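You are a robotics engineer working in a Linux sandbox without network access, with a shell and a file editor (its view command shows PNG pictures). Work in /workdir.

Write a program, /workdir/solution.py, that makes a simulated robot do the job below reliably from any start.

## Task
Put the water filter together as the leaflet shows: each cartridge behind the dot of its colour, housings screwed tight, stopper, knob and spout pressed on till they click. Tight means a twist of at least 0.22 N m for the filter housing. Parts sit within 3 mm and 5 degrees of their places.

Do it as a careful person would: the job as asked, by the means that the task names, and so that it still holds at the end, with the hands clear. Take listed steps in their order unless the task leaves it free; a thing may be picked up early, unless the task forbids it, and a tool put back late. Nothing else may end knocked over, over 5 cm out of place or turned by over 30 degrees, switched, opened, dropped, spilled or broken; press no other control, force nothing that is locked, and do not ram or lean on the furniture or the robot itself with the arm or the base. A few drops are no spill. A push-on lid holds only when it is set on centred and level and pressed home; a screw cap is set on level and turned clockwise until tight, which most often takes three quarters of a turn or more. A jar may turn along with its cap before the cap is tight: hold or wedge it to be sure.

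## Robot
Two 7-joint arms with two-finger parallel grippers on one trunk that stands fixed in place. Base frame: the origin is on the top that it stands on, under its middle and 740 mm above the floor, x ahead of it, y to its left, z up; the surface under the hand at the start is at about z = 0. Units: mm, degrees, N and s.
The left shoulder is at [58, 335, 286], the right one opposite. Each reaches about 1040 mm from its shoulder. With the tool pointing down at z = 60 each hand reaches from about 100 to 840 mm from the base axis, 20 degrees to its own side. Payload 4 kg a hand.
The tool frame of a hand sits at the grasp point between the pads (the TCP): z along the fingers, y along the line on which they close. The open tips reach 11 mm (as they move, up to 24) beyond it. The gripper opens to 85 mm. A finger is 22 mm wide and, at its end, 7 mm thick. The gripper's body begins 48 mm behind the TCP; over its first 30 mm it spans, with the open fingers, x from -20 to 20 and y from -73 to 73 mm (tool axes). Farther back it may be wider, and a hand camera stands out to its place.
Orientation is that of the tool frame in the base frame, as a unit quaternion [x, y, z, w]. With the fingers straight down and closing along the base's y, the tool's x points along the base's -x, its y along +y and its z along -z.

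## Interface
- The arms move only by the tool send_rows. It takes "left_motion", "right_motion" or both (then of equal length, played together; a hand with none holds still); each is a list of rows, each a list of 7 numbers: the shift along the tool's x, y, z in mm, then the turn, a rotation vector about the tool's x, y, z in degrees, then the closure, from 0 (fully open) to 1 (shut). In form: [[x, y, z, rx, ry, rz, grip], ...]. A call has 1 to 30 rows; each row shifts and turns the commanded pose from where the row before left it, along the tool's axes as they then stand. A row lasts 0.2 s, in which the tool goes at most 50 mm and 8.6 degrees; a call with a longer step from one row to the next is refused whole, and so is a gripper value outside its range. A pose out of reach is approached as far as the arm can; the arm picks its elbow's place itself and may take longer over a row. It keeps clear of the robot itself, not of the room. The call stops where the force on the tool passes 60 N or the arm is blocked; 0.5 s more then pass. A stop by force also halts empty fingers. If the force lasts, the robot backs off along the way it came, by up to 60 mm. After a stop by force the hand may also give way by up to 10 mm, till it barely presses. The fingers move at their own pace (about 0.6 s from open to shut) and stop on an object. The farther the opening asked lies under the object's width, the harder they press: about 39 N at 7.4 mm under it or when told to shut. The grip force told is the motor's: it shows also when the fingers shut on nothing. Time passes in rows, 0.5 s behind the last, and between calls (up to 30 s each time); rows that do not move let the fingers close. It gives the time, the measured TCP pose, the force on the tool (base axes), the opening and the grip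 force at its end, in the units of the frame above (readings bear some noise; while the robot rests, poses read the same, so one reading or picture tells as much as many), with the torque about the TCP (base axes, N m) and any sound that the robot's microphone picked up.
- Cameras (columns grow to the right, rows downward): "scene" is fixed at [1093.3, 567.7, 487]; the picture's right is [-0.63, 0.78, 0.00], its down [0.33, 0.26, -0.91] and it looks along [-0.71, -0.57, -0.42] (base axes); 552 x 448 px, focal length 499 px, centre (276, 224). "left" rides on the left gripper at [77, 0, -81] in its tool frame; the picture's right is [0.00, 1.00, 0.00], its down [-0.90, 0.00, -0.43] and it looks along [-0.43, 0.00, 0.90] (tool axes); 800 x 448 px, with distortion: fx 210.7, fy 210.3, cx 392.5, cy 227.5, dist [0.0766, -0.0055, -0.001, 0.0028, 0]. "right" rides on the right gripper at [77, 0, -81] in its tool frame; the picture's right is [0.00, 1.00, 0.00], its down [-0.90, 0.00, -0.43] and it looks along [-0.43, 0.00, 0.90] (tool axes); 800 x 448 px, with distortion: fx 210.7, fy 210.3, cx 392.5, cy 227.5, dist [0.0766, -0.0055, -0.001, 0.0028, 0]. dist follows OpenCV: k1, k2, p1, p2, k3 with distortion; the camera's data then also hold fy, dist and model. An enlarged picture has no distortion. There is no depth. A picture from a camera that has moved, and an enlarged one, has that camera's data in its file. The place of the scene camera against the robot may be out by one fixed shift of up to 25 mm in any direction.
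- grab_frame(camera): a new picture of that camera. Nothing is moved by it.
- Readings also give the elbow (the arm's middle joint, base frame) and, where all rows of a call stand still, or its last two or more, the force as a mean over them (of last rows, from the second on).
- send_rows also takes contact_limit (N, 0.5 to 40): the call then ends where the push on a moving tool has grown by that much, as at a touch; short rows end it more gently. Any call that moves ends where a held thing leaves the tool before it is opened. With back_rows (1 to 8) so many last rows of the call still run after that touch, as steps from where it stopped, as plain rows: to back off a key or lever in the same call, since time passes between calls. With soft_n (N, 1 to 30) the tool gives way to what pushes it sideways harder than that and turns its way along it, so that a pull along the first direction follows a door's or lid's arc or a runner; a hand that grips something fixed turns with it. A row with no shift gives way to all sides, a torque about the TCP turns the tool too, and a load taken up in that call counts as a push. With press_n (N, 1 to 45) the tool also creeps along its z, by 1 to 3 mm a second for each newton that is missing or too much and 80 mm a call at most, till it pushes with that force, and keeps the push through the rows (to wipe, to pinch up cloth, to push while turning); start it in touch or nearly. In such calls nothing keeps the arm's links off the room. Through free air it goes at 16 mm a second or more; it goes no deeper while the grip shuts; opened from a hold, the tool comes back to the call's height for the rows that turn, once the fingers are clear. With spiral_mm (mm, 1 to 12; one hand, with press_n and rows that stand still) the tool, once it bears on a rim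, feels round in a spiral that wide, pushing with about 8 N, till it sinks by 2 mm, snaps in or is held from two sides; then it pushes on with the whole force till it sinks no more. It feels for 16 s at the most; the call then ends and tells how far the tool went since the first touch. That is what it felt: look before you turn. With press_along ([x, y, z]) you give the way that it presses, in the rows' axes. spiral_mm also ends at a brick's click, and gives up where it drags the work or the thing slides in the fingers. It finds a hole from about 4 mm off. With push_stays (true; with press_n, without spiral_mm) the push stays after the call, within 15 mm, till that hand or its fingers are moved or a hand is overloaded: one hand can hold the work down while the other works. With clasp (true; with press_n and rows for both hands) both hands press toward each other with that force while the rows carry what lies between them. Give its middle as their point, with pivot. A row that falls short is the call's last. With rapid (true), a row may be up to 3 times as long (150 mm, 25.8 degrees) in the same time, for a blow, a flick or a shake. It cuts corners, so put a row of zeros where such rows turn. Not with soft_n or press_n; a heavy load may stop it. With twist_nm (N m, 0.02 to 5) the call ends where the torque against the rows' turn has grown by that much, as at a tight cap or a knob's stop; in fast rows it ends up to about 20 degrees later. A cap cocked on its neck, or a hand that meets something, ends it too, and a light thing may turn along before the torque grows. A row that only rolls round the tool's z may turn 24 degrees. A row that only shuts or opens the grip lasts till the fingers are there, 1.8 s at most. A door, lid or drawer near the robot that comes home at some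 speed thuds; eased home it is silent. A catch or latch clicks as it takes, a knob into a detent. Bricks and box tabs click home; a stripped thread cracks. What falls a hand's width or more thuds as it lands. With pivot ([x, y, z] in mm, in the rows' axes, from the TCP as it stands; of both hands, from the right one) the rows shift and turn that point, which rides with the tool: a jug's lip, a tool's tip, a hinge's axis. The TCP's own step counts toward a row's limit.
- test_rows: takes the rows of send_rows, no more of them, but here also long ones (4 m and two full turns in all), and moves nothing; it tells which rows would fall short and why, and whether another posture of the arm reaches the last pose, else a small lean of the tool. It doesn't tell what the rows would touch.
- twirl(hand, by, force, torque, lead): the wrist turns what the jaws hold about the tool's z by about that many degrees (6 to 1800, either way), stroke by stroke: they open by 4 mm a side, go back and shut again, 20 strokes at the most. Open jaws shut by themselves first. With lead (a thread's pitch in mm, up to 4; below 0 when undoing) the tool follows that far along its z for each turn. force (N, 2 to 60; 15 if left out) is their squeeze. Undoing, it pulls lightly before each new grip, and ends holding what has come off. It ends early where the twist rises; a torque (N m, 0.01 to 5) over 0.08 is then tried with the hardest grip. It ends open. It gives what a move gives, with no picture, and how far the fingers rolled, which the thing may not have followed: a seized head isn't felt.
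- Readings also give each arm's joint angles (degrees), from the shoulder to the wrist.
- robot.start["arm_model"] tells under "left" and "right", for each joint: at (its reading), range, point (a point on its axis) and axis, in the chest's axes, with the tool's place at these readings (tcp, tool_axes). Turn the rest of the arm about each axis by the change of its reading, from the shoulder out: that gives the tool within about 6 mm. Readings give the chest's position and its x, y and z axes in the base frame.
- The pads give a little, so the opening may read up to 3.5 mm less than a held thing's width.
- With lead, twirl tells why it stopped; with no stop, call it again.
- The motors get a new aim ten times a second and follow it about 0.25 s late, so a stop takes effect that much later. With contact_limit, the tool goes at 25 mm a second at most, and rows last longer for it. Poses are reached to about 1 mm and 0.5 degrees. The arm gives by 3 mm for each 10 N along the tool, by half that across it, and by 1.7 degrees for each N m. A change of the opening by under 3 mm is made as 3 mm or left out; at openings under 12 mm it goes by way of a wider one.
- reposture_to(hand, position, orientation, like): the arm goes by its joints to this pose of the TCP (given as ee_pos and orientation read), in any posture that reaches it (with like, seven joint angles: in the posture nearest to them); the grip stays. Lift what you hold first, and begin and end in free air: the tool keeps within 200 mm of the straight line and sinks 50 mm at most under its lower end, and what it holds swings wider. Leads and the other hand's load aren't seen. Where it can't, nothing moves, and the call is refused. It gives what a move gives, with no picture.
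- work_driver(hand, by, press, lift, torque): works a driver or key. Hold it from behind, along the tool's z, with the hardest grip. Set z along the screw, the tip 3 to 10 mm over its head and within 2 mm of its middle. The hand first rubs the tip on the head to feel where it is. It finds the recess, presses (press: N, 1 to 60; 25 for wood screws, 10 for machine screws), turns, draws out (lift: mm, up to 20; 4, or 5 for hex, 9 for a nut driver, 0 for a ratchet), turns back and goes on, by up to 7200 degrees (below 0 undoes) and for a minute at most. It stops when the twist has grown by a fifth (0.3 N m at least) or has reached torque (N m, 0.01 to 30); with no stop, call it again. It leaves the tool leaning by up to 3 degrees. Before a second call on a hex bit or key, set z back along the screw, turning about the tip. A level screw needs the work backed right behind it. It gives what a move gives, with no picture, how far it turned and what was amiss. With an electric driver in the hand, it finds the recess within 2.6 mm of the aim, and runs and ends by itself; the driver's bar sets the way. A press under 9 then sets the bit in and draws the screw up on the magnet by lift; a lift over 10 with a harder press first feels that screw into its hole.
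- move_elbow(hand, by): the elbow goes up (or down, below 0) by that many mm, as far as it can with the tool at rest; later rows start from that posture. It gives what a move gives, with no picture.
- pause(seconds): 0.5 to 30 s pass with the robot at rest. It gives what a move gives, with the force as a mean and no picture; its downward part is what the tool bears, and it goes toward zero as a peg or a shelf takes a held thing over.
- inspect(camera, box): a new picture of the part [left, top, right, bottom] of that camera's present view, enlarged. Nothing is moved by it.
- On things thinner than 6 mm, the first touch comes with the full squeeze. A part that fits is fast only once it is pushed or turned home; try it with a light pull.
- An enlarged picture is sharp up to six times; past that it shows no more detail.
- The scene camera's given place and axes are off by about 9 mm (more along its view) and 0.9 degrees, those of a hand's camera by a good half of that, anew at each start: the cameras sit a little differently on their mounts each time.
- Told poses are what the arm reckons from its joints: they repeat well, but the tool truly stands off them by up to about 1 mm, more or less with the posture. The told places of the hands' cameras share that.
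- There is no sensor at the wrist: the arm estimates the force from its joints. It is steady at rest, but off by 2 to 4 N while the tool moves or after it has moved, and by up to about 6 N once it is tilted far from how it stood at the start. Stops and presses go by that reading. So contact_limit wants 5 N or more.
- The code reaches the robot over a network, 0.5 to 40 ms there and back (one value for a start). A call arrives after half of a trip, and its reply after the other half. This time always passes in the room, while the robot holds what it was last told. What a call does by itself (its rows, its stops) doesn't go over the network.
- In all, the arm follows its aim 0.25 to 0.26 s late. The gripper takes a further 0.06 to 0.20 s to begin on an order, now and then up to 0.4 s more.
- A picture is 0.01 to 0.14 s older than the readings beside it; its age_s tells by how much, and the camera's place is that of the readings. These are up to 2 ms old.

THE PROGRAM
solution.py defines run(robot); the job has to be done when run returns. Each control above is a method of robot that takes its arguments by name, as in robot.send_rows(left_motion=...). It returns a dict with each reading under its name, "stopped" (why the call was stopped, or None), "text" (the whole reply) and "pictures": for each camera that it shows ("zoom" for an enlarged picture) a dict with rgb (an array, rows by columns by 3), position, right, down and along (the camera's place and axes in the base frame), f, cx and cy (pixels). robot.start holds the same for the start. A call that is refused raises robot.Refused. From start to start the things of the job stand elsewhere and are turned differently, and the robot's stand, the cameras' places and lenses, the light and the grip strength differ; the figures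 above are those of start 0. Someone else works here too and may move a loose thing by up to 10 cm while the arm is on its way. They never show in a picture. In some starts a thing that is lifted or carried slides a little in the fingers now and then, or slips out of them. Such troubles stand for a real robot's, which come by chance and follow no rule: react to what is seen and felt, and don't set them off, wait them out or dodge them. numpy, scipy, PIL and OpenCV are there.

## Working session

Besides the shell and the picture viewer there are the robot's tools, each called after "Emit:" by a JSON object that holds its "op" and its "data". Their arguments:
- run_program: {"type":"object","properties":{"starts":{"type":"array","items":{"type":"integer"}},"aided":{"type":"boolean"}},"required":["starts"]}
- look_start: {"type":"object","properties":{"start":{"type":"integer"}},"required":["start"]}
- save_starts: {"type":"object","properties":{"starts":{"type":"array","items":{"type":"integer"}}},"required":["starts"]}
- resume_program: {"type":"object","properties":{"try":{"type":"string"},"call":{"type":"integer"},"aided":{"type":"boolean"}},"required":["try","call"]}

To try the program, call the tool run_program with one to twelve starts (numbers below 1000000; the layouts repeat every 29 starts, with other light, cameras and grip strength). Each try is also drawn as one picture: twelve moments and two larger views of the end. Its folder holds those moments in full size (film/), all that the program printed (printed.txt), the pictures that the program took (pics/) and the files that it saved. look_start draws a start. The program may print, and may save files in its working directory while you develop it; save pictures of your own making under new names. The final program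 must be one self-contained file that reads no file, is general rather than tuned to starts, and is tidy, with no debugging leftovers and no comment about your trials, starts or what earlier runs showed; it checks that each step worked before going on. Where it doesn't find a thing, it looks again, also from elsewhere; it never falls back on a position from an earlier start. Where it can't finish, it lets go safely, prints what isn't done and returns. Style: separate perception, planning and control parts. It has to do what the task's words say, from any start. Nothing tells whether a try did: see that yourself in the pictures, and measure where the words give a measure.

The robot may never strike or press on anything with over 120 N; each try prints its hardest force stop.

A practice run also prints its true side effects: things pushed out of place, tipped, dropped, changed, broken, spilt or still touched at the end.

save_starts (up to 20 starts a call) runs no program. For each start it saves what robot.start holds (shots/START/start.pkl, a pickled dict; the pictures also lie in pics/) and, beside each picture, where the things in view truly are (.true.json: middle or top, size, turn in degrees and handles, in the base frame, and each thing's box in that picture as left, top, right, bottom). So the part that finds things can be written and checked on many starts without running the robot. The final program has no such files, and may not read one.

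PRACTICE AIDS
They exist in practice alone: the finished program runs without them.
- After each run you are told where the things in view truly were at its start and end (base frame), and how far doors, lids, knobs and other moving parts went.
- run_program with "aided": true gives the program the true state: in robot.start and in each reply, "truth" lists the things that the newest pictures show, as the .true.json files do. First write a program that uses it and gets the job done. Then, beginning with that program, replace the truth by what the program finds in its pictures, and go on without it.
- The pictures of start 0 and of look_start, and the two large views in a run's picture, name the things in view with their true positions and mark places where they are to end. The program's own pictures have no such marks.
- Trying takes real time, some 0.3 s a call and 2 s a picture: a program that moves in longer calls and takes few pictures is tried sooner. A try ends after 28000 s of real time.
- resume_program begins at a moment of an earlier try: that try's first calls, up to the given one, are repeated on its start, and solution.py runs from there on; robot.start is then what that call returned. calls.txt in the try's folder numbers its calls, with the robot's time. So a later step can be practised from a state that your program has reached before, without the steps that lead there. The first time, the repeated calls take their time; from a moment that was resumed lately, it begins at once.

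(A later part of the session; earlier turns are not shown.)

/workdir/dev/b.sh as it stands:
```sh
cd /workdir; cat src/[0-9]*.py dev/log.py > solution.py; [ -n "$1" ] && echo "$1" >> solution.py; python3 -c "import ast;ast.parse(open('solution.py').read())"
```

```bash
cd /workdir && cat src/50_job.py
```

```text
# ======================================================================
# The job
# ======================================================================

ATTEMPTS = 14
ARM_CHANGE, SETBACK = 9.0, 12.0     # what a plan costs more with the other arm, and with a grip that has failed
FASTENED = (KNOB, STOPPER, HOUSING, SPOUT)


class Assembler(Fitter):
    """Fills the base's seats in the leaflet's order."""

    def __init__(self, robot):
        super().__init__(robot)
        self.steps, self.setbacks, self.trying = [], Counter(), None

    def plan(self, thing, options, goals):
        def surcharge(hand, grip):
            return ARM_CHANGE * (hand != self.hand) + SETBACK * self.setbacks[thing, hand, grip]

        planners = {hand: self.planner(hand, thing) for hand in (self.hand, other_hand(self.hand))}
        return plan_transfer(planners, surcharge, self.scene.thing_solids(thing), thing, options, goals)

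    def plan_mounting(self, thing, seat):
        """A transfer to the seat; a housing is taken by its top, the spout from above or else by its collar."""
        options = GRIPS[thing.kind]
        if thing.kind is SPOUT:
            by_collar = [grip for grip in options if grip.width > 15]
            return (self.plan(thing, [grip for grip in options if grip.upright], [[seat.loose]])
                    or not seat.holds(thing) and self.plan(thing, by_collar, [[seat.loose], spins(seat.loose)]))
        if thing.kind is HOUSING:
            options = [grip for grip in options if grip.pose.z[2] < -0.85]
        return self.plan(thing, options, [spins(seat.loose)])

    def plan_regrip(self, thing, seat):
        """A transfer to a spare spot, if possible to a pose from which the thing can then be brought to its seat."""
        def handy(targets):
            present, thing.pose = thing.pose, targets[0]
            onward = self.plan_mounting(thing, seat)
            thing.pose = present
            return onward

        spots = spare_spots(self.scene, thing, thing.middle * [1, 1, 0])
        upright = [spins(Pose(spot)) for spot in spots if thing.kind not in (STOPPER, SPOUT)]
        flat = laid_flat(thing, spots, seat.attempts)
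        choices = chain([list(filter(handy, upright))], ([way] for way in filter(handy, flat)), [upright, flat])
        return next(filter(None, (self.plan(thing, GRIPS[thing.kind], goals) for goals in choices if goals)), None)

    def advance(self, seat):
        """Takes a step toward filling a seat: finds a lost part, tightens one, brings one, or lays one handier."""
        things = [thing for thing in self.scene.of_kind(seat.kind) if not thing.mounted]
        for thing in things:
            if not thing.pose:
                self.seek(thing, self.last_seen.get(thing, self.scene.base.p))
                return self.audit()
        things.sort(key=lambda thing: np.linalg.norm(thing.middle - seat.home.apply(thing.kind.middle))
                    + 1000 * (abs(thing.pose.z[2]) < 0.9 and thing.kind is not RING))
        if seat.kind is HOUSING and seat.holds(things[0]):
            return self.tighten(things[0], seat)
        if seat.kind not in FASTENED and seat.holds(things[0]):
            return seat.fill(things[0])
        off_centre = (seat.home.p - things[0].middle) * [1, 1, 0]
        if seat.kind is RING and np.linalg.norm(off_centre) < 19:
            return self.nudge(things[0], [off_centre + unit(off_centre)])
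        for thing in things:
            plan = self.plan_mounting(thing, seat)
            if plan:
                return self.mount(thing, seat, *plan)
        for thing in things:
            plan = self.plan_regrip(thing, seat)
            if plan:
                return self.regrip(thing, *plan)
        return self.nudge(things[0], roomier_shifts(self.scene.solids(things[0])[1:], things[0]))

    def seize(self, thing, hand, pick):
        self.trying = thing, hand, pick.grip
        self.use(hand)
        self.take(thing, pick)

    def regrip(self, thing, hand, pick, targets):
        self.seize(thing, hand, pick)
        if not self.lift(pick):
            self.let_go(thing.pose, pick.approach)
            raise Trouble(f"the {thing.kind.name} is caught on something")
        self.set_down(targets)

    def mount(self, thing, seat, hand, pick, targets):
        """Brings a thing to its seat and fastens it, unless that takes another grip."""
        kind, seated = thing.kind, seat.holds(thing)
        self.seize(thing, hand, pick)
        if not self.lift(pick):
            self.let_go(thing.pose, pick.approach)
            if not seated:
                raise Trouble(f"the {kind.name} is caught on something")
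            return self.approve(thing, seat, True)
        placement, clicks = self.carry(targets), self.rig.clicks
        self.lower(placement, seat.mouth.p[2] - seat.loose.p[2], 8 if kind is RING else 3.2)
        fast = self.rig.clicks > clicks
        if kind in (HOUSING, SPOUT) and not pick.grip.upright:
            return self.let_go(placement.target, placement.retreat)
        if kind is HOUSING:
            fast = self.screw_tight()
        elif kind is SPOUT:
            fast = fast or self.press_home()
        self.let_go(placement.target, placement.retreat)
        if kind in (KNOB, STOPPER):
            fast = fast or self.press_from_above(thing, seat)
        return self.approve(thing, seat, fast)

    def tighten(self, thing, seat):
        """Grips a housing that stands on its seat from above and screws it down."""
        plan = self.plan(thing, [grip for grip in GRIPS[HOUSING] if grip.upright], None)
        if not plan:
            raise Trouble("no way to turn the housing")
        hand, pick, _ = plan
        self.seize(thing, hand, pick)
        fast = self.screw_tight()
        self.let_go(thing.pose, pick.approach)
        self.approve(thing, seat, fast)

    def approve(self, thing, seat, fast):
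        """Counts a seat as filled if the part is seen in its place and, where it has to be, is fast."""
        if not self.sits_home(thing, seat, PRESENT if thing.kind in FASTENED else GOOD):
            self.lose(thing, seat.home.p, "does not sit in its place")
        if not fast and thing.kind in FASTENED:
            raise Trouble(f"the {thing.kind.name} is not fast yet")
        seat.fill(thing)

    def audit(self):
        """Checks that the rings and cartridges, which are not fastened, still sit where nothing covers them yet."""
        seats = [seat for step, covers in zip(self.steps[1:3], self.steps[2:4]) for seat, cover in zip(step, covers)
                 if seat.part and not cover.part]
        if seats and self.go_look(self.viewpoints(self.hand, self.scene.base.apply([-25, 15, DECK]), 330)):
            view = self.rig.wide_view(self.hand)
            for seat in seats:
                if self.scene.in_sight(view, seat.part) and not self.sits_home(seat.part, seat, PRESENT):
                    print(f"The {seat.name} has left its place.")
                    self.last_seen[seat.part] = seat.home.p
                    seat.part.pose, seat.part.mounted, seat.part = None, False, None

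    def open_seats(self):
        """The empty seats of the first step that has any."""
        return next(filter(None, ([seat for seat in step if not seat.part] for step in self.steps)), [])

    def next_seat(self):
        """An open seat on which a loose part waits, else the one that has been tried least."""
        def taken(seat):
            return any(thing.pose and seat.holds(thing) for thing in self.scene.of_kind(seat.kind))

        return min(self.open_seats(), key=lambda seat: seat.attempts - 3 * taken(seat))

    def assemble(self):
        dots = self.get_to_know()
        self.steps = leaflet_steps(self.scene.base, dots)
        self.fill_seats()

    def fill_seats(self):
        while self.open_seats():
            step, seat, self.trying = self.open_seats(), self.next_seat(), None
            if seat.attempts >= ATTEMPTS:
                raise Hopeless(f"gave up on the {seat.name}")
            seat.attempts += 1
            try:
                self.advance(seat)
            except Trouble as trouble:
                print(f"{seat.name}: {trouble}")
                self.setbacks[self.trying] += 1
                self.put_away()
            if all(other.part for other in step):
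                self.audit()

    def leave(self):
        """Lets go of everything and takes the hands clear."""
        if self.hand:
            self.put_away()
            self.park()


def run(robot):
    assembler = Assembler(robot)
    for stage in (assembler.assemble, assembler.leave):
        try:
            stage()
        except Exception as trouble:
            print("Stopped:", trouble)
    undone = [seat.name for step in assembler.steps for seat in step if not seat.part]
    if not assembler.steps:
        print("Not done: nothing is mounted.")
    else:
        print("Not done: " + ", ".join(undone) + "." if undone else "The filter is put together.")
```

Emit:
{"op": "run_program", "data": {"starts": [135,136,137,139,140], "aided": true}}

```text
start 135: the program ran to its end; ended at 909 s after 460 calls; force stops 0; side effects: none; picture: runs/038_start135/film.png
truly, at the start (base frame, mm): sealing ring middle [440.0, 383.0, 19.0], turned -160.0 degrees; white cartridge middle [542.0, 278.0, 44.0], turned -160.0 degrees; sealing ring middle [367.0, 357.0, 19.0], turned -160.0 degrees; black cartridge middle [585.0, 205.0, 44.0], turned -158.0 degrees; sealing ring middle [293.0, 331.0, 19.0], turned -160.0 degrees; orange cartridge middle [604.0, 386.0, 44.0], turned 40.0 degrees; filter housing middle [109.0, -36.0, 62.0], turned -149.0 degrees; filter housing middle [270.0, -77.0, 62.0], turned -132.0 degrees; filter housing middle [95.0, -200.0, 27.0], turned -30.0 degrees; filter spout middle [123.0, 116.0, 73.0], turned -169.0 degrees; drain stopper middle [209.0, 132.0, 25.0], turned -169.0 degrees; tap knob middle [277.0, 168.0, 11.0], turned -132.0 degrees; filter leaflet middle [470.0, -156.0, 133.0], turned -139.0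 degrees; ribbed board middle [367.0, 357.0, 9.0], turned -160.0 degrees; small block middle [174.0, 126.0, 11.0], turned -169.0 degrees
truly, at the end (base frame, mm): white cartridge middle [470.0, 188.0, 88.0], turned -175.0 degrees; sealing ring middle [343.0, 59.0, 32.0], turned 130.0 degrees; black cartridge middle [407.0, 124.0, 88.0], turned -173.0 degrees; sealing ring middle [407.0, 125.0, 32.0], turned -180.0 degrees; orange cartridge middle [343.0, 60.0, 88.0], turned -20.0 degrees; filter housing middle [407.0, 124.0, 96.0], turned -78.0 degrees; filter housing middle [470.0, 187.0, 96.0], turned -47.0 degrees; filter housing middle [343.0, 60.0, 96.0], turned 77.0 degrees; filter spout middle [291.0, -11.0, 81.0], turned -134.0 degrees; drain stopper middle [397.0, 197.0, 34.0], turned 176.0 degrees; tap knob middle [257.0, 47.0, 41.0], turned -132.0 degrees
The filter is put together.

start 136: the program ran to its end; ended at 942 s after 495 calls; force stops 0; side effects: none; picture: runs/038_start136/film.png
truly, at the start (base frame, mm): sealing ring middle [740.0, 136.0, 19.0], turned 170.0 degrees; white cartridge middle [733.0, -2.0, 44.0], turned 166.0 degrees; sealing ring middle [663.0, 150.0, 19.0], turned 170.0 degrees; black cartridge middle [764.0, -76.0, 44.0], turned 166.0 degrees; sealing ring middle [586.0, 164.0, 19.0], turned 170.0 degrees; orange cartridge middle [801.0, 23.0, 44.0], turned -139.0 degrees; filter housing middle [223.0, 48.0, 27.0], turned 164.0 degrees; filter housing middle [256.0, -80.0, 62.0], turned -165.0 degrees; filter housing middle [170.0, -24.0, 62.0], turned 172.0 degrees; filter spout middle [328.0, 155.0, 73.0], turned 154.0 degrees; drain stopper middle [406.0, 116.0, 25.0], turned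 154.0 degrees; tap knob middle [509.0, 141.0, 11.0], turned -1.0 degrees; small block middle [375.0, 132.0, 11.0], turned 154.0 degrees; filter leaflet middle [455.0, -276.0, 133.0], turned -167.0 degrees; ribbed board middle [663.0, 150.0, 9.0], turned 170.0 degrees
truly, at the end (base frame, mm): sealing ring middle [436.0, -50.0, 32.0], turned 140.0 degrees; white cartridge middle [615.0, -50.0, 88.0], turned 151.0 degrees; sealing ring middle [615.0, -50.0, 32.0], turned 143.0 degrees; black cartridge middle [525.0, -50.0, 88.0], turned 136.0 degrees; sealing ring middle [524.0, -50.0, 32.0], turned 135.0 degrees; orange cartridge middle [435.0, -49.0, 88.0], turned 112.0 degrees; filter housing middle [435.0, -50.0, 96.0], turned -108.0 degrees; filter housing middle [615.0, -50.0, 96.0], turned 145.0 degrees; filter housing middle [525.0, -50.0, 96.0], turned 112.0 degrees; filter spout middle [348.0, -63.0, 81.0], turned -180.0 degrees; drain stopper middle [570.0, 8.0, 34.0], turned 123.0 degrees; tap knob middle [365.0, 1.0, 41.0], turned 15.0 degrees
orange cartridge: the orange cartridge slipped out of the fingers
The filter is put together.

start 137: the program ran to its end; ended at 1030 s after 514 calls; force stops 0; side effects: none; picture: runs/038_start137/film.png
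truly, at the start (base frame, mm): sealing ring middle [444.0, 413.0, 19.0], turned -145.0 degrees; white cartridge middle [537.0, 321.0, 44.0], turned 124.0 degrees; sealing ring middle [381.0, 368.0, 19.0], turned -145.0 degrees; black cartridge middle [619.0, 260.0, 44.0], turned -145.0 degrees; sealing ring middle [317.0, 323.0, 19.0], turned -145.0 degrees; orange cartridge middle [637.0, 338.0, 44.0], turned -94.0 degrees; filter housing middle [109.0, 20.0, 62.0], turned -107.0 degrees; filter housing middle [157.0, -50.0, 28.0], turned 179.0 degrees; filter housing middle [80.0, -165.0, 27.0], turned -46.0 degrees; filter spout middle [130.0, 160.0, 73.0], turned -148.0 degrees; drain stopper middle [203.0, 207.0, 25.0], turned -148.0 degrees; tap knob middle [296.0, 232.0, 11.0], turned -16.0 degrees; filter leaflet middle [527.0, -108.0, 133.0], turned -141.0 degrees; ribbed board middle [381.0, 368.0, 9.0], turned -145.0 degrees; small block middle [174.0, 188.0, 11.0], turned -148.0 degrees
truly, at the end (base frame, mm): sealing ring middle [343.0, 61.0, 32.0], turned 145.0 degrees; white cartridge middle [471.0, 187.0, 88.0], turned 94.0 degrees; black cartridge middle [406.0, 124.0, 88.0], turned -175.0 degrees; orange cartridge middle [343.0, 60.0, 88.0], turned -138.0 degrees; filter housing middle [470.0, 187.0, 96.0], turned -49.0 degrees; filter housing middle [343.0, 60.0, 96.0], turned -67.0 degrees; filter housing middle [407.0, 124.0, 96.0], turned -3.0 degrees; filter spout middle [291.0, -11.0, 81.0], turned -135.0 degrees; drain stopper middle [397.0, 197.0, 34.0], turned -163.0 degrees; tap knob middle [257.0, 47.0, 41.0], turned -16.0 degrees
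housing behind the black dot: the housing is not where it was
The filter is put together.

start 139: the program ran to its end; ended at 872 s after 459 calls; force stops 0; side effects: none; picture: runs/038_start139/film.png
truly, at the start (base frame, mm): sealing ring middle [725.0, 121.0, 19.0], turned 147.0 degrees; white cartridge middle [722.0, 25.0, 44.0], turned -155.0 degrees; sealing ring middle [659.0, 163.0, 19.0], turned 147.0 degrees; black cartridge middle [778.0, -55.0, 44.0], turned -170.0 degrees; sealing ring middle [593.0, 205.0, 19.0], turned 147.0 degrees; orange cartridge middle [832.0, -149.0, 44.0], turned 164.0 degrees; filter housing middle [270.0, 113.0, 62.0], turned 170.0 degrees; filter housing middle [280.0, 22.0, 62.0], turned -172.0 degrees; filter housing middle [149.0, -59.0, 27.0], turned -29.0 degrees; filter spout middle [387.0, 166.0, 73.0], turned 178.0 degrees; drain stopper middle [475.0, 162.0, 25.0], turned 178.0 degrees; tap knob middle [494.0, 74.0, 11.0], turned -170.0 degrees; filter leaflet middle [426.0, -285.0, 133.0], turned -171.0 degrees; small block middle [440.0, 164.0, 11.0], turned 178.0 degrees; ribbed board middle [659.0, 163.0, 9.0], turned 147.0 degrees
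truly, at the end (base frame, mm): sealing ring middle [616.0, -49.0, 32.0], turned 135.0 degrees; white cartridge middle [615.0, -50.0, 88.0], turned -155.0 degrees; sealing ring middle [526.0, -50.0, 32.0], turned 119.0 degrees; black cartridge middle [525.0, -50.0, 88.0], turned 160.0 degrees; sealing ring middle [436.0, -50.0, 32.0], turned 105.0 degrees; orange cartridge middle [435.0, -50.0, 88.0], turned 74.0 degrees; filter housing middle [525.0, -50.0, 96.0], turned 123.0 degrees; filter housing middle [615.0, -50.0, 96.0], turned 139.0 degrees; filter housing middle [435.0, -50.0, 96.0], turned -79.0 degrees; filter spout middle [348.0, -63.0, 81.0], turned -179.0 degrees; drain stopper middle [570.0, 8.0, 34.0], turned 163.0 degrees; tap knob middle [365.0, 1.0, 41.0], turned -170.0 degrees
The filter is put together.

start 140: the program ran to its end; ended at 897 s after 462 calls; force stops 0; side effects: none; picture: runs/038_start140/film.png
truly, at the start (base frame, mm): sealing ring middle [743.0, 151.0, 19.0], turned -165.0 degrees; white cartridge middle [705.0, -44.0, 44.0], turned 175.0 degrees; sealing ring middle [668.0, 131.0, 19.0], turned -165.0 degrees; black cartridge middle [763.0, -45.0, 44.0], turned -168.0 degrees; sealing ring middle [593.0, 111.0, 19.0], turned -165.0 degrees; orange cartridge middle [843.0, -132.0, 44.0], turned -136.0 degrees; filter housing middle [282.0, 13.0, 62.0], turned -175.0 degrees; filter housing middle [257.0, -72.0, 62.0], turned 178.0 degrees; filter housing middle [155.0, 52.0, 62.0], turned -159.0 degrees; filter spout middle [336.0, 174.0, 73.0], turned -172.0 degrees; drain stopper middle [422.0, 186.0, 25.0], turned -172.0 degrees; tap knob middle [513.0, 74.0, 11.0], turned -170.0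 degrees; filter leaflet middle [414.0, -249.0, 133.0], turned 171.0 degrees; small block middle [388.0, 181.0, 11.0], turned -172.0 degrees; ribbed board middle [668.0, 131.0, 9.0], turned -165.0 degrees
truly, at the end (base frame, mm): sealing ring middle [435.0, -50.0, 32.0], turned -173.0 degrees; white cartridge middle [616.0, -50.0, 88.0], turned 174.0 degrees; sealing ring middle [524.0, -50.0, 32.0], turned 165.0 degrees; black cartridge middle [526.0, -50.0, 88.0], turned -159.0 degrees; sealing ring middle [615.0, -51.0, 32.0], turned 179.0 degrees; orange cartridge middle [435.0, -50.0, 88.0], turned 133.0 degrees; filter housing middle [615.0, -50.0, 96.0], turned 153.0 degrees; filter housing middle [525.0, -50.0, 96.0], turned 145.0 degrees; filter housing middle [435.0, -50.0, 96.0], turned 156.0 degrees; filter spout middle [348.0, -63.0, 81.0], turned 179.0 degrees; drain stopper middle [570.0, 8.0, 34.0], turned 158.0 degrees; tap knob middle [365.0, 1.0, 41.0], turned -170.0 degrees
black cartridge: the black cartridge slipped out of the fingers
The filter is put together.
```

```bash
cd /workdir && ls runs | tail -6 && cat dev/sum.py | head -40 && cat dev/log.py
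```

```text
037_start131
038_start135
038_start136
038_start137
038_start139
038_start140
import sys,re,numpy as np
for d in sys.argv[1:]:
    L=open(d+'/log.txt').read().split('\n');print('==',d,L[-2][:80]);cur=''
    for l in L:
        s=l.strip()
        if s.startswith('> advance'): cur=s[10:]
        show=False
        if s.startswith(('PRINT','REFUSED','> seek','> put_away','> regrip','Traceback','> look_every')) or s.endswith('Error') or 'False cpu' in s: show=True
        if s.startswith('#'):
            F=np.array(eval(re.search(r'F(\[.*?\])',s).group(1)))
            if 'press_n' not in s and 'twir' not in s and np.abs(F).max()>11: show=True
            if 'spiral' in s or "'press_n': 10" in s or ' dq ' in s and int(s.split(' dq ')[1])>12: show=True
            if 'heard' in s and 'snap' not in s: show=True
            if 'stopped' in s and 'TOUCH' not in s and 'torque asked' not in s: show=True
        m=re.search(r'q(\d\.\d+) d.*err\[(.*?)\]',s)
        if m and (float(m.group(1))<.42 or np.abs(np.array(m.group(2).split(),float)*[1,1,.6]).max()>1.5): show=True
        m=re.search(r'cpu (\d+)$',s)
        if m and s.startswith('< plan') and (int(m.group(1))>15 or 'none' in s): show=True
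        if show: print('  ',cur[:9],'|',re.sub(r' +',' ',s)[:170])

# ---- development logging (never part of the final file) ----
import time as _time, pickle as _pickle, traceback as _tb, builtins as _bi
np.set_printoptions(precision=1,suppress=True,linewidth=200)
_LOG=open('log.txt','w');_T0=_time.process_time();_ST={'n':0,'pic':0,'truth':[],'depth':0,'fit':0}
def log(*a): _bi.print(*a,file=_LOG,flush=True)
def print(*a): log('PRINT',*a);_bi.print(*[str(x)[:150] for x in a])
_NAMES={'tap knob':KNOB,'drain stopper':STOPPER,'sealing ring':RING,'filter housing':HOUSING,'filter spout':SPOUT,'small block':BLOCK,'ribbed board':BOARD,'filter leaflet':LEAFLET,**{c+' cartridge':k for c,k in CARTRIDGES.items()}}
class _Spy:
    def __init__(s,robot): s._r=robot;s.start=robot.start;s.Refused=robot.Refused
    def __getattr__(s,name):
        def call(**a):
            _ST['n']+=1
            try: r=getattr(s._r,name)(**a)
            except s.Refused as e: log('   REFUSED',name,str(e)[:200]);raise
            if name in('inspect','grab_frame'):
                _ST['truth']=r.get('truth',[]);return r
            _ST['r']={k:v for k,v in r.items() if k.startswith(('left_','right_'))}
            h=a.get('hand') or ('left' if 'left_motion' in a else 'right')
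            extra={k[:70]:v for k,v in r.items() if k not in('pictures','text','truth','time','stopped') and not k.startswith(('left_','right_','chest','stopped in','stops so')) and 'joints allow' not in k}
            opts={k:v for k,v in a.items() if k not in('hand','left_motion','right_motion','position','orientation','like','press_along')}
            log(f"    #{_ST['n']} {r['time']:.0f}s {name[:4]} {h[0]} {r[h+'_ee_pos']} F{r[h+'_contact_force']} w{r[h+'_gripper_width']}",opts or '',(r['stopped'] or '').replace('the force on the tool changed by as much as was asked','TOUCH').split('; the commanded')[0][:200],str(extra)[:300] if extra else '',
                np.round(a['like']).astype(int).tolist() if 'like' in a else '',('dq %.0f'%np.abs(np.array(r[h+'_joint angles'])-a['like']).max()) if 'like' in a and np.abs(np.array(r[h+'_joint angles'])-a['like']).max()>4 else '')
            return r
        return call
def keep(name,view,**more):
    png=cv2.imencode('.png',view.rgb[...,::-1].clip(0,255).astype(np.uint8))[1];mask=cv2.imencode('.png',(view.free>.5).astype(np.uint8))[1]
    _pickle.dump(dict(png=png,mask=mask,pose=(view.pose.p,view.pose.R),focal=view.focal,centre=view.centre,dist=view.dist,readings=_ST.get('r'),**more),open(name+'.pkl','wb'))
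def _centre(kind,pose):
    if kind is LEAFLET: return pose.apply([0,96.5,133])
    h=kind.hull;return pose.apply((h.min(0)+h.max(0))/2)
def _err(kind,pose):
    T=[t for t in _ST['truth'] if _NAMES.get(t['name']) is kind]
    if not T: return ''
    t=min(T,key=lambda t:np.linalg.norm(_centre(kind,pose)-t['centre']))
    return f"err{_centre(kind,pose)-t['centre']} tilt {angle_between(pose.z,EZ):.0f}/{t['tilt']}"+(f" yaw {heading(pose.R[:,0]):.0f}/{t['yaw']}" if kind is SPOUT else '')
_fit=fit_closely
def fit_closely(kind,views,prior,spread,axes,hiders=()):
    pose,q=_fit(kind,views,prior,spread,axes,hiders)
    if True:
        _ST['fit']+=1;n=f"fit{_ST['fit']:03d}"
        log(f"   {n} {kind.name} v{len(views)} q{q:.2f} d{(pose.apply(kind.middle)-prior.apply(kind.middle))@axes} r{rotvec(pose.R@prior.R.T)@axes}",_err(kind,pose))
        keep(n,views[-1],kind=kind.name,prior=(prior.p,prior.R),result=(pose.p,pose.R),spread=spread,axes=axes,q=q,truth=_ST['truth'])
    return pose,q
def _trace(cls,name,show=lambda r:''):
    f=getattr(cls,name)
    def g(s,*a,**k):
        t=_time.process_time();log(' '*_ST['depth']+'>',name,*[x.name if isinstance(x,(Seat,Kind)) else x.kind.name if isinstance(x,Thing) else x for x in a if isinstance(x,(Seat,Thing,str,Kind))]);_ST['depth']+=1
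        try: r=f(s,*a,**k)
        finally: _ST['depth']-=1
        if show(r) or _time.process_time()-t>4: log(' '*_ST['depth']+'<',name,show(r),'cpu %.0f'%(_time.process_time()-t))
        return r
    setattr(cls,name,g)
def _showplan(r):
    if not r: return 'none'
    h,p,t=r;return f"{h} cost {p.cost:.0f} gripcost {p.grip.cost:.0f} z{p.grip.pose.z.round(2).tolist()} open {p.grip.opening} in{p.approach} lift{p.lift} q{p.posture.round()} to {t and t[0].p}"
for _n in('advance','tighten','regrip','take','carry','lower','let_go','put_away','seek','audit','screw_tight','calibrate','look_everywhere','back_off'): _trace(Assembler,_n)
for _n in('sits_home','press_from_above','press_home','lift','get_to_know'): _trace(Assembler,_n,str)
_trace(Assembler,'plan',_showplan)
_find=Scene.find
def _find2(s,kind,views,area,least=LIKELY):
    t=_time.process_time();miss=[x for x in s.of_kind(kind) if not x.pose];r=_find(s,kind,views,area,least)
    if miss: log('   find',kind.name,[(round(float(x.quality),2),_centre(kind,x.pose).round().tolist(),round(angle_between(x.pose.z,EZ))) if x.pose else None for x in miss],'cpu %.0f'%(_time.process_time()-t))
    if miss and s.views is not views:
        _ST['pic']+=1
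        for i,v in enumerate(views): keep(f"seek{_ST['pic']}_{i}",v,kind=kind.name,area=area,truth=_ST['truth'],things=[(x.kind.name,(x.pose.p,x.pose.R) if x.pose and x not in miss else None) for x in s.things])
    return r
Scene.find=_find2
_gtk=Assembler.get_to_know
def _gtk2(s):
    r=_gtk(s);b=s.scene.base
    log('base',b.p,heading(b.R[:,0]),{h:c.errors.round(2).tolist() for h,c in s.rig.calibrations.items()})
    for i,v in enumerate(s.scene.views): keep(f'wide{i}',v)
    _pickle.dump(dict(base=(b.p,b.R),things=[(x.kind.name,(x.pose.p,x.pose.R) if x.pose else None) for x in s.scene.things],joints=s.rig.joints(),hand=s.hand,start={k:v for k,v in s.rig.robot.start.items() if k!='pictures'}),open('world.pkl','wb'))
    if SURVEY_ONLY: raise Trouble('survey only')
    return r
Assembler.get_to_know=_gtk2
_adj=adjust
def adjust(*a):
    r=_adj(*a);log('   marks',r[2],r[0].p);return r
_run=run
def run(robot):
    try: _run(_Spy(robot))
    except Exception as e: log(_tb.format_exc());_bi.print('CRASH',repr(e)[:200])
    finally: log('END cpu %.0f'%(_time.process_time()-_T0))
SURVEY_ONLY=False
# state dumps at each step, and resuming from them
_KS=list(dict.fromkeys(KIT));_GS=[g for k in GRIPS.values() for g in k]
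def _dump(s):
    th=s.scene.things;P=lambda p:p and (p.p,p.R)
    _pickle.dump(dict(things=[(P(t.pose),t.mounted) for t in th],seats=[(x.name,x.part and th.index(x.part),x.attempts) for st in s.steps for x in st],base=P(s.scene.base),hand=s.hand,closure=s.rig.closure,
        cal={h:(c.errors,c.gains) for h,c in s.rig.calibrations.items()},last={th.index(t):p for t,p in s.last_seen.items()},start=_ST.setdefault('start',None) or _ST.update(start=dict(s.rig.robot.start)) or _ST['start'] if not _ST.get('dumped') else None),open(f"state{_ST['n']}.pkl",'wb'));_ST['dumped']=1
_adv=Assembler.advance
def _adv2(s,seat): log('STATE',_ST['n']);_dump(s);return _adv(s,seat)
Assembler.advance=_adv2
def _loadv(f):
    d=_pickle.load(open(f,'rb'));return View(cv2.imdecode(d['png'],1)[...,::-1].astype(np.float32),Pose(*d['pose']),d['focal'],d['centre'],d['dist'],cv2.imdecode(d['mask'],0).astype(np.float32))
def restore(robot,run_dir,call=None):
    import glob,os,re
    d='/workdir/runs/'+run_dir;now=robot.start;spy=_Spy(robot);W=_pickle.load(open(d+'/world.pkl','rb'))
    S=[_pickle.load(open(f,'rb')) for f in glob.glob(d+'/state*.pkl')]
    spy.start=next((x['start'] for x in S if x['start']),None) or {**_pickle.load(open(f"/workdir/shots/{d.split('start')[1]}/start.pkl",'rb')),**W['start']}
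    A=Assembler(spy);A.rig.state={**spy.start,**now};A.scene=sc=Scene(Pose(*W['base']));sc.views=[_loadv(f) for f in glob.glob(d+'/wide*.pkl')]
    if call is None:
        for t,(n,p) in zip(sc.things,W['things']): t.pose=p and Pose(*p)
        for h,e in eval(re.search(r'\nbase .*?(\{.*\})',open(d+'/log.txt').read()).group(1)).items(): A.rig.calibrations[h].errors=np.array(e)
        A.steps=leaflet_steps(sc.base,list(CARTRIDGES));A.rig.closure={h:1-A.rig.width(h)/85 for h in HANDS};return A
    s=_pickle.load(open(f'{d}/state{call}.pkl','rb'));A.hand=s['hand'];A.rig.closure=s['closure'];_ST['n']=call
    for t,(p,m) in zip(sc.things,s['things']): t.pose,t.mounted=p and Pose(*p),m
    for h,(e,g) in s['cal'].items(): A.rig.calibrations[h].errors,A.rig.calibrations[h].gains=e,g
    A.steps=leaflet_steps(sc.base,[n.split()[0] for n,_,_ in s['seats'][5:8]]);A.last_seen={sc.things[i]:p for i,p in s['last'].items()}
    for x,(n,p,a) in zip(sum(A.steps,[]),s['seats']): x.part,x.attempts=p and sc.things[p],max(a-1,0)
    return A
def go_on(run_dir,call,until=None):
    """run the job on from a dumped state; stop once the named seat is filled"""
    def run(robot):
        try:
            A=restore(robot,run_dir,call)
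            if until: A.steps=A.steps[:1+next(i for i,st in enumerate(A.steps) if any(until in x.name for x in st))];A.audit=lambda:None
            for stage in (A.fill_seats,A.leave):
                try: stage()
                except (Trouble,Hopeless) as t: print('Stopped:',t)
            print('open:',[x.name for x in A.open_seats()])
        except Exception as e: log(_tb.format_exc());_bi.print('CRASH',repr(e)[:200])
        finally: log('END cpu %.0f'%(_time.process_time()-_T0))
    return run
for _n in('straddle','nudge'): _trace(Assembler,_n)
_guesses=Scene.guesses
def _guesses2(s,kind,views,area):
    t=_time.process_time();r=_guesses(s,kind,views,area);_ST['pic']+=1
    log('   guesses',kind.name,[[(round(float(x.quality),2),_centre(kind,x.pose).round().tolist(),round(angle_between(x.pose.z,EZ))) for x in p[:4]] for p in r[:3]],'cpu %.0f'%(_time.process_time()-t))
    log('   truth',[(t['centre'],t['tilt']) for t in _ST['truth'] if _NAMES.get(t['name']) is kind])
    for i,v in enumerate(views): keep(f"seek{_ST['pic']}_{i}",v,kind=kind.name,area=area,truth=_ST['truth'],things=[(x.kind.name,(x.pose.p,x.pose.R) if x.pose else None) for x in s.things])
    return r
Scene.guesses=_guesses2
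_idf=identify
def identify(rivals,views,solids):
    r=_idf(rivals,views,solids);log('   IDENT',r.kind.name,'q%.2f'%r.quality,_centre(r.kind,r.pose),_err(r.kind,r.pose));keep(f"ident{_ST['fit']:03d}",views[0]);return r
def go_lost(run_dir,mounted,near,until):
    """runs without state dumps: the first `mounted` seats are filled, one part of the next is lost near a point"""
    def run(robot):
        try:
            A=restore(robot,run_dir);A.hand='left';seats=sum(A.steps,[]);free=lambda k:[t for t in A.scene.of_kind(k) if not t.mounted]
            for x in seats[:mounted]: x.fill(free(x.kind)[0])
            t=free(seats[mounted].kind)[0];t.pose=None;A.last_seen[t]=np.array(near,float)
            A.steps=A.steps[:1+next(i for i,st in enumerate(A.steps) if any(until in x.name for x in st))];A.audit=lambda:None
            for stage in (A.fill_seats,A.leave):
                try: stage()
                except (Trouble,Hopeless) as t: print('Stopped:',t)
            print('open:',[x.name for x in A.open_seats()])
        except Exception as e: log(_tb.format_exc());_bi.print('CRASH',repr(e)[:200])
    return run

DROPS={}   # practice only: kind name -> list of (which carry, share of the route) at which the fingers open
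_carry=Assembler.carry;_NC=Counter()
def _carry2(s,targets):
    h=s.hold;name=h.thing.kind.name.split()[-1];_NC[name]+=1;share=dict(DROPS.get(name,[])).get(_NC[name])
    if share is not None:
        P=s.planner(without=h.thing);pl=plan_placement(P,s.scene.thing_solids(h.thing),h.thing.kind,h.grip,targets,P.now)
        route=pl and P.route(pl.posture,laden(h.thing.kind,h.pose,h.grip.width),patience=6)
        if route:
            way=[P.now,*route];x=min(share*len(route),len(route)-1e-6);i=int(x)
            for q in way[1:i+1]+[way[i]+(x-i)*(way[i+1]-way[i])]*(x-i>.1): s.rig.swing(s.hand,q)
            log('DROP',name,s.tool.p,s.tool.z.round(1));w=1-(h.grip.width+12)/85
            s.rig.call('send_rows',**{s.hand+'_motion':[[0,0,0,0,0,0,w]]*3});s.rig.rest(s.hand);s.check_hold()
    return _carry(s,targets)
Assembler.carry=_carry2
def random_drops(run,names,count):
    def go(robot):
        r=np.random.default_rng(int(abs(robot.start['left_ee_pos'][2])*1000+SALT))
        for n in r.choice(names,count,replace=False): DROPS[str(n)]=[(int(r.integers(1,4)) if n in('ring','cartridge','housing') else 1,round(float(r.uniform(0,1)),2))]
        print(DROPS);run(robot)
    return go
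SALT=0
```

Emit:
{"op": "run_program", "data": {"starts": [141,142,143,144], "aided": true}}

```text
start 141: the program ran to its end; ended at 964 s after 505 calls; force stops 0; side effects: none; picture: runs/039_start141/film.png
truly, at the start (base frame, mm): sealing ring middle [385.0, 437.0, 19.0], turned -110.0 degrees; white cartridge middle [522.0, 339.0, 44.0], turned -111.0 degrees; sealing ring middle [358.0, 363.0, 19.0], turned -110.0 degrees; black cartridge middle [561.0, 284.0, 44.0], turned -141.0 degrees; sealing ring middle [332.0, 290.0, 19.0], turned -110.0 degrees; orange cartridge middle [630.0, 258.0, 44.0], turned 41.0 degrees; filter housing middle [179.0, -11.0, 62.0], turned -109.0 degrees; filter housing middle [239.0, -113.0, 62.0], turned -120.0 degrees; filter housing middle [94.0, -180.0, 27.0], turned -86.0 degrees; filter spout middle [133.0, 112.0, 73.0], turned -118.0 degrees; drain stopper middle [174.0, 189.0, 25.0], turned -118.0 degrees; tap knob middle [247.0, 234.0, 11.0], turned -160.0 degrees; filter leaflet middle [448.0, -161.0, 133.0], turned -135.0 degrees; ribbed board middle [358.0, 363.0, 9.0], turned -110.0 degrees; small block middle [158.0, 158.0, 11.0], turned -118.0 degrees
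truly, at the end (base frame, mm): sealing ring middle [343.0, 61.0, 32.0], turned 166.0 degrees; white cartridge middle [471.0, 187.0, 88.0], turned -141.0 degrees; sealing ring middle [406.0, 124.0, 32.0], turned -164.0 degrees; black cartridge middle [407.0, 123.0, 88.0], turned -171.0 degrees; sealing ring middle [470.0, 187.0, 32.0], turned -117.0 degrees; orange cartridge middle [343.0, 61.0, 88.0], turned -4.0 degrees; filter housing middle [470.0, 187.0, 96.0], turned -35.0 degrees; filter housing middle [407.0, 124.0, 96.0], turned -34.0 degrees; filter housing middle [343.0, 60.0, 96.0], turned 62.0 degrees; filter spout middle [290.0, -11.0, 81.0], turned -135.0 degrees; drain stopper middle [397.0, 197.0, 34.0], turned -148.0 degrees; tap knob middle [257.0, 47.0, 41.0], turned -175.0 degrees
housing behind the orange dot: the housing slipped out of the fingers
The filter is put together.

start 142: the program ran to its end; ended at 897 s after 466 calls; force stops 0; side effects: none; picture: runs/039_start142/film.png
truly, at the start (base frame, mm): sealing ring middle [731.0, 113.0, 19.0], turned 163.0 degrees; white cartridge middle [727.0, -11.0, 44.0], turned -164.0 degrees; sealing ring middle [657.0, 135.0, 19.0], turned 163.0 degrees; black cartridge middle [762.0, -91.0, 44.0], turned 153.0 degrees; sealing ring middle [582.0, 158.0, 19.0], turned 163.0 degrees; orange cartridge middle [827.0, -106.0, 44.0], turned 29.0 degrees; filter housing middle [250.0, -1.0, 27.0], turned -142.0 degrees; filter housing middle [261.0, -92.0, 62.0], turned -144.0 degrees; filter housing middle [150.0, -66.0, 62.0], turned -175.0 degrees; filter spout middle [401.0, 166.0, 73.0], turned -157.0 degrees; drain stopper middle [481.0, 201.0, 25.0], turned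 -157.0 degrees; tap knob middle [467.0, 88.0, 11.0], turned -160.0 degrees; filter leaflet middle [426.0, -277.0, 133.0], turned 174.0 degrees; small block middle [449.0, 187.0, 11.0], turned -157.0 degrees; ribbed board middle [657.0, 135.0, 9.0], turned 163.0 degrees
truly, at the end (base frame, mm): sealing ring middle [435.0, -50.0, 32.0], turned 135.0 degrees; white cartridge middle [615.0, -50.0, 88.0], turned -179.0 degrees; black cartridge middle [526.0, -50.0, 88.0], turned 122.0 degrees; sealing ring middle [524.0, -50.0, 32.0], turned 136.0 degrees; orange cartridge middle [436.0, -50.0, 88.0], turned -46.0 degrees; filter housing middle [435.0, -50.0, 96.0], turned -105.0 degrees; filter housing middle [615.0, -50.0, 96.0], turned -11.0 degrees; filter housing middle [525.0, -50.0, 96.0], turned -131.0 degrees; filter spout middle [348.0, -63.0, 81.0], turned 179.0 degrees; drain stopper middle [570.0, 8.0, 34.0], turned -172.0 degrees; tap knob middle [365.0, 1.0, 41.0], turned -160.0 degrees
The filter is put together.

start 143: the program ran to its end; ended at 846 s after 457 calls; force stops 0; side effects: none; picture: runs/039_start143/film.png
truly, at the start (base frame, mm): sealing ring middle [719.0, 100.0, 19.0], turned 176.0 degrees; white cartridge middle [759.0, 8.0, 44.0], turned -171.0 degrees; sealing ring middle [642.0, 106.0, 19.0], turned 176.0 degrees; black cartridge middle [707.0, -88.0, 44.0], turned -177.0 degrees; sealing ring middle [564.0, 111.0, 19.0], turned 176.0 degrees; orange cartridge middle [801.0, -141.0, 44.0], turned -91.0 degrees; filter housing middle [314.0, 100.0, 62.0], turned -179.0 degrees; filter housing middle [255.0, -21.0, 62.0], turned 176.0 degrees; filter housing middle [125.0, -75.0, 62.0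], turned 155.0 degrees; filter spout middle [366.0, 177.0, 19.0], turned 17.0 degrees; drain stopper middle [462.0, 183.0, 25.0], turned -179.0 degrees; tap knob middle [474.0, 70.0, 11.0], turned -158.0 degrees; filter leaflet middle [427.0, -250.0, 133.0], turned 173.0 degrees; small block middle [427.0, 182.0, 11.0], turned -179.0 degrees; ribbed board middle [642.0, 106.0, 9.0], turned 176.0 degrees
truly, at the end (base frame, mm): sealing ring middle [435.0, -49.0, 32.0], turned -176.0 degrees; white cartridge middle [615.0, -50.0, 88.0], turned 174.0 degrees; sealing ring middle [615.0, -51.0, 32.0], turned 174.0 degrees; black cartridge middle [525.0, -50.0, 88.0], turned 167.0 degrees; sealing ring middle [525.0, -51.0, 32.0], turned 165.0 degrees; orange cartridge middle [435.0, -50.0, 88.0], turned -166.0 degrees; filter housing middle [615.0, -50.0, 96.0], turned 149.0 degrees; filter housing middle [525.0, -50.0, 96.0], turned 140.0 degrees; filter housing middle [435.0, -50.0, 96.0], turned 110.0 degrees; filter spout middle [348.0, -63.0, 81.0], turned -180.0 degrees; drain stopper middle [570.0, 8.0, 34.0], turned 151.0 degrees; tap knob middle [365.0, 1.0, 41.0], turned -158.0 degrees
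The filter is put together.

start 144: the program ran to its end; ended at 942 s after 493 calls; force stops 0; side effects: none; picture: runs/039_start144/film.png
truly, at the start (base frame, mm): sealing ring middle [409.0, 426.0, 19.0], turned -119.0 degrees; white cartridge middle [482.0, 317.0, 44.0], turned -145.0 degrees; sealing ring middle [371.0, 358.0, 19.0], turned -119.0 degrees; black cartridge middle [553.0, 265.0, 44.0], turned 101.0 degrees; sealing ring middle [333.0, 290.0, 19.0], turned -119.0 degrees; orange cartridge middle [649.0, 315.0, 44.0], turned -144.0 degrees; filter housing middle [165.0, -24.0, 27.0], turned -175.0 degrees; filter housing middle [247.0, -146.0, 62.0], turned -137.0 degrees; filter housing middle [91.0, -151.0, 27.0], turned -19.0 degrees; filter spout middle [130.0, 77.0, 73.0], turned -116.0 degrees; drain stopper middle [168.0, 155.0, 25.0], turned -116.0 degrees; tap knob middle [248.0, 238.0, 11.0], turned -154.0 degrees; filter leaflet middle [534.0, -58.0, 133.0], turned -143.0 degrees; small block middle [153.0, 123.0, 11.0], turned -116.0 degrees; ribbed board middle [371.0, 358.0, 9.0], turned -119.0 degrees
truly, at the end (base frame, mm): sealing ring middle [342.0, 59.0, 32.0], turned 166.0 degrees; white cartridge middle [470.0, 188.0, 88.0], turned -160.0 degrees; sealing ring middle [406.0, 124.0, 32.0], turned -164.0 degrees; black cartridge middle [406.0, 124.0, 88.0], turned 86.0 degrees; orange cartridge middle [343.0, 61.0, 88.0], turned 172.0 degrees; filter housing middle [343.0, 60.0, 96.0], turned 116.0 degrees; filter housing middle [470.0, 187.0, 96.0], turned -37.0 degrees; filter housing middle [407.0, 124.0, 96.0], turned -16.0 degrees; filter spout middle [291.0, -11.0, 81.0], turned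 -135.0 degrees; drain stopper middle [397.0, 197.0, 34.0], turned -146.0 degrees; tap knob middle [257.0, 47.0, 41.0], turned -169.0 degrees
The filter is put together.
```

```bash
cd /workdir && cp -r src bak/src_06 && sh dev/b.sh "run=random_drops(run,['knob','stopper','ring','cartridge','housing','spout'],3)" && tail -3 solution.py
```

```text
    return go
SALT=0
run=random_drops(run,['knob','stopper','ring','cartridge','housing','spout'],3)
```

Emit:
{"op": "run_program", "data": {"starts": [145,147,149,152], "aided": true}}

```text
start 145: the program ran to its end; ended at 941 s after 515 calls; force stops 0; side effects: none; picture: runs/040_start145/film.png
truly, at the start (base frame, mm): sealing ring middle [753.0, 117.0, 19.0], turned -175.0 degrees; white cartridge middle [722.0, -59.0, 44.0], turned -173.0 degrees; sealing ring middle [676.0, 110.0, 19.0], turned -175.0 degrees; black cartridge middle [598.0, -168.0, 44.0], turned 3.0 degrees; sealing ring middle [598.0, 102.0, 19.0], turned -175.0 degrees; orange cartridge middle [831.0, -52.0, 44.0], turned 169.0 degrees; filter housing middle [281.0, 85.0, 62.0], turned -175.0 degrees; filter housing middle [278.0, -100.0, 62.0], turned 168.0 degrees; filter housing middle [136.0, 45.0, 27.0], turned -14.0 degrees; filter spout middle [404.0, 158.0, 73.0], turned -165.0 degrees; drain stopper middle [489.0, 180.0, 25.0], turned -165.0 degrees; tap knob middle [463.0, 73.0, 11.0], turned -66.0 degrees; filter leaflet middle [473.0, -309.0, 133.0], turned -180.0 degrees; small block middle [455.0, 171.0, 11.0], turned -165.0 degrees; ribbed board middle [676.0, 110.0, 9.0], turned -175.0 degrees
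truly, at the end (base frame, mm): sealing ring middle [434.0, -50.0, 32.0], turned 150.0 degrees; white cartridge middle [614.0, -50.0, 88.0], turned 173.0 degrees; sealing ring middle [525.0, -49.0, 32.0], turned 172.0 degrees; black cartridge middle [525.0, -51.0, 88.0], turned 4.0 degrees; sealing ring middle [614.0, -51.0, 32.0], turned 169.0 degrees; orange cartridge middle [434.0, -50.0, 88.0], turned 50.0 degrees; filter housing middle [208.0, -23.0, 28.0], turned -20.0 degrees; filter housing middle [615.0, -50.0, 96.0], turned 151.0 degrees; filter housing middle [142.0, 79.0, 28.0], turned 74.0 degrees; filter spout middle [404.0, 158.0, 73.0], turned -165.0 degrees; drain stopper middle [570.0, 8.0, 34.0], turned 178.0 degrees; tap knob middle [365.0, 1.0, 41.0], turned -66.0 degrees
{'housing': [(2, 0.07)], 'ring': [(3, 0.75)], 'spout': [(1, 0.93)]}
ring behind the orange dot: the ring slipped out of the fingers
housing behind the black dot: the housing slipped out of the fingers
Stopped: a housing is nowhere to be seen
Not done: housing behind the black dot, housing behind the orange dot, spout.

start 147: the program ran to its end; ended at 1437 s after 687 calls; force stops 0; side effects: none; picture: runs/040_start147/film.png
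truly, at the start (base frame, mm): sealing ring middle [731.0, 142.0, 19.0], turned 160.0 degrees; white cartridge middle [737.0, 19.0, 44.0], turned 142.0 degrees; sealing ring middle [658.0, 169.0, 19.0], turned 160.0 degrees; black cartridge middle [740.0, -94.0, 44.0], turned -162.0 degrees; sealing ring middle [584.0, 196.0, 19.0], turned 160.0 degrees; orange cartridge middle [893.0, -47.0, 44.0], turned 1.0 degrees; filter housing middle [256.0, 45.0, 62.0], turned 177.0 degrees; filter housing middle [265.0, -92.0, 62.0], turned -167.0 degrees; filter housing middle [139.0, -56.0, 27.0], turned -78.0 degrees; filter spout middle [352.0, 163.0, 73.0], turned -142.0 degrees; drain stopper middle [420.0, 217.0, 25.0], turned -142.0 degrees; tap knob middle [495.0, 133.0, 11.0], turned 170.0 degrees; filter leaflet middle [448.0, -263.0, 133.0], turned -179.0 degrees; small block middle [393.0, 196.0, 11.0], turned -142.0 degrees; ribbed board middle [658.0, 169.0, 9.0], turned 160.0 degrees
truly, at the end (base frame, mm): sealing ring middle [436.0, -50.0, 32.0], turned 134.0 degrees; white cartridge middle [615.0, -51.0, 88.0], turned -160.0 degrees; sealing ring middle [616.0, -50.0, 32.0], turned 144.0 degrees; black cartridge middle [525.0, -50.0, 88.0], turned 168.0 degrees; sealing ring middle [526.0, -50.0, 32.0], turned 131.0 degrees; orange cartridge middle [435.0, -50.0, 88.0], turned -64.0 degrees; filter housing middle [525.0, -50.0, 96.0], turned 145.0 degrees; filter housing middle [615.0, -50.0, 96.0], turned 163.0 degrees; filter housing middle [435.0, -50.0, 96.0], turned 74.0 degrees; filter spout middle [348.0, -63.0, 81.0], turned 179.0 degrees; drain stopper middle [570.0, 8.0, 34.0], turned -46.0 degrees; tap knob middle [365.0, 1.0, 41.0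], turned 177.0 degrees
{'cartridge': [(1, 1.0)], 'knob': [(1, 0.66)], 'stopper': [(1, 0.26)]}
knob: the knob slipped out of the fingers
stopper: the stopper slipped out of the fingers
white cartridge: the white cartridge slipped out of the fingers
orange cartridge: the orange cartridge slipped out of the fingers
white cartridge: the white cartridge had to be pushed
orange cartridge: the orange cartridge slipped out of the fingers
white cartridge: the white cartridge had to be pushed
The filter is put together.

start 149: the program ran to its end; ended at 659 s after 206 calls; force stops 0; side effects: none; picture: runs/040_start149/film.png
truly, at the start (base frame, mm): sealing ring middle [764.0, 103.0, 19.0], turned 156.0 degrees; white cartridge middle [718.0, -42.0, 44.0], turned 176.0 degrees; sealing ring middle [693.0, 134.0, 19.0], turned 156.0 degrees; black cartridge middle [745.0, -129.0, 44.0], turned -174.0 degrees; sealing ring middle [621.0, 165.0, 19.0], turned 156.0 degrees; orange cartridge middle [844.0, -145.0, 44.0], turned -27.0 degrees; filter housing middle [238.0, 25.0, 27.0], turned -155.0 degrees; filter housing middle [240.0, -58.0, 27.0], turned 53.0 degrees; filter housing middle [73.0, -127.0, 27.0], turned 174.0 degrees; filter spout middle [323.0, 117.0, 73.0], turned 162.0 degrees; drain stopper middle [406.0, 90.0, 25.0], turned 162.0 degrees; tap knob middle [495.0, 91.0, 11.0], turned 8.0 degrees; filter leaflet middle [519.0, -301.0, 133.0], turned 179.0 degrees; small block middle [373.0, 101.0, 11.0], turned 162.0 degrees; ribbed board middle [693.0, 134.0, 9.0], turned 156.0 degrees
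truly, at the end (base frame, mm): sealing ring middle [764.0, 103.0, 19.0], turned 156.0 degrees; white cartridge middle [718.0, -42.0, 44.0], turned 176.0 degrees; sealing ring middle [693.0, 134.0, 19.0], turned 156.0 degrees; black cartridge middle [745.0, -129.0, 44.0], turned -174.0 degrees; sealing ring middle [621.0, 165.0, 19.0], turned 156.0 degrees; orange cartridge middle [844.0, -145.0, 44.0], turned -27.0 degrees; filter housing middle [238.0, 25.0, 27.0], turned -155.0 degrees; filter housing middle [240.0, -58.0, 27.0], turned 53.0 degrees; filter housing middle [73.0, -127.0, 27.0], turned 174.0 degrees; filter spout middle [323.0, 117.0, 73.0], turned 162.0 degrees; drain stopper middle [542.0, 73.0, 15.0], turned -149.0 degrees; tap knob middle [365.0, 1.0, 41.0], turned 8.0 degrees
{'stopper': [(1, 0.77)], 'ring': [(2, 0.43)], 'housing': [(3, 0.57)]}
stopper: the stopper slipped out of the fingers
stopper: the stopper had to be pushed
stopper: the stopper can be neither gripped nor pushed
stopper: the stopper can be neither gripped nor pushed
stopper: the stopper can be neither gripped nor pushed
stopper: the stopper can be neither gripped nor pushed
stopper: the stopper can be neither gripped nor pushed
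Stopped: gave up on the stopper
Not done: stopper, ring behind the white dot, ring behind the black dot, ring behind the orange dot, white cartridge, black cartridge, orange cartridg

start 152: the program ran to its end; ended at 1430 s after 536 calls; force stops 0; side effects: none; picture: runs/040_start152/film.png
truly, at the start (base frame, mm): sealing ring middle [753.0, 165.0, 19.0], turned -161.0 degrees; white cartridge middle [758.0, 4.0, 44.0], turned -139.0 degrees; sealing ring middle [679.0, 140.0, 19.0], turned -161.0 degrees; black cartridge middle [723.0, -78.0, 44.0], turned -164.0 degrees; sealing ring middle [605.0, 114.0, 19.0], turned -161.0 degrees; orange cartridge middle [908.0, -32.0, 44.0], turned -109.0 degrees; filter housing middle [228.0, 115.0, 62.0], turned 165.0 degrees; filter housing middle [263.0, 25.0, 62.0], turned -161.0 degrees; filter housing middle [214.0, -72.0, 62.0], turned 179.0 degrees; filter spout middle [348.0, 196.0, 73.0], turned 162.0 degrees; drain stopper middle [431.0, 168.0, 25.0], turned 162.0 degrees; tap knob middle [474.0, 81.0, 11.0], turned 12.0 degrees; filter leaflet middle [483.0, -257.0, 133.0], turned 169.0 degrees; small block middle [398.0, 179.0, 11.0], turned 162.0 degrees
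truly, at the end (base frame, mm): sealing ring middle [753.0, 165.0, 19.0], turned -161.0 degrees; white cartridge middle [758.0, 4.0, 44.0], turned -139.0 degrees; sealing ring middle [679.0, 140.0, 19.0], turned -161.0 degrees; black cartridge middle [723.0, -78.0, 44.0], turned -164.0 degrees; sealing ring middle [605.0, 114.0, 19.0], turned -161.0 degrees; orange cartridge middle [908.0, -32.0, 44.0], turned -109.0 degrees; filter housing middle [228.0, 115.0, 62.0], turned 165.0 degrees; filter housing middle [263.0, 25.0, 62.0], turned -161.0 degrees; filter housing middle [214.0, -72.0, 62.0], turned 179.0 degrees; filter spout middle [348.0, 196.0, 73.0], turned 161.0 degrees; drain stopper middle [527.0, 70.0, 9.0], turned 6.0 degrees; tap knob middle [365.0, 1.0, 41.0], turned 13.0 degrees
{'spout': [(1, 0.03)], 'stopper': [(1, 0.87)], 'knob': [(1, 0.15)]}
knob: the knob slipped out of the fingers
stopper: the stopper slipped out of the fingers
stopper: the stopper had to be pushed
stopper: the stopper had to be pushed
stopper: the stopper can be neither gripped nor pushed
stopper: the stopper had to be pushed
stopper: the stopper had to be pushed
stopper: the stopper had to be pushed
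Stopped: gave up on the stopper
Not done: stopper, ring behind the white dot, ring behind the black dot, ring behind the orange dot, white cartridge, black cartridge, orange cartridg
```

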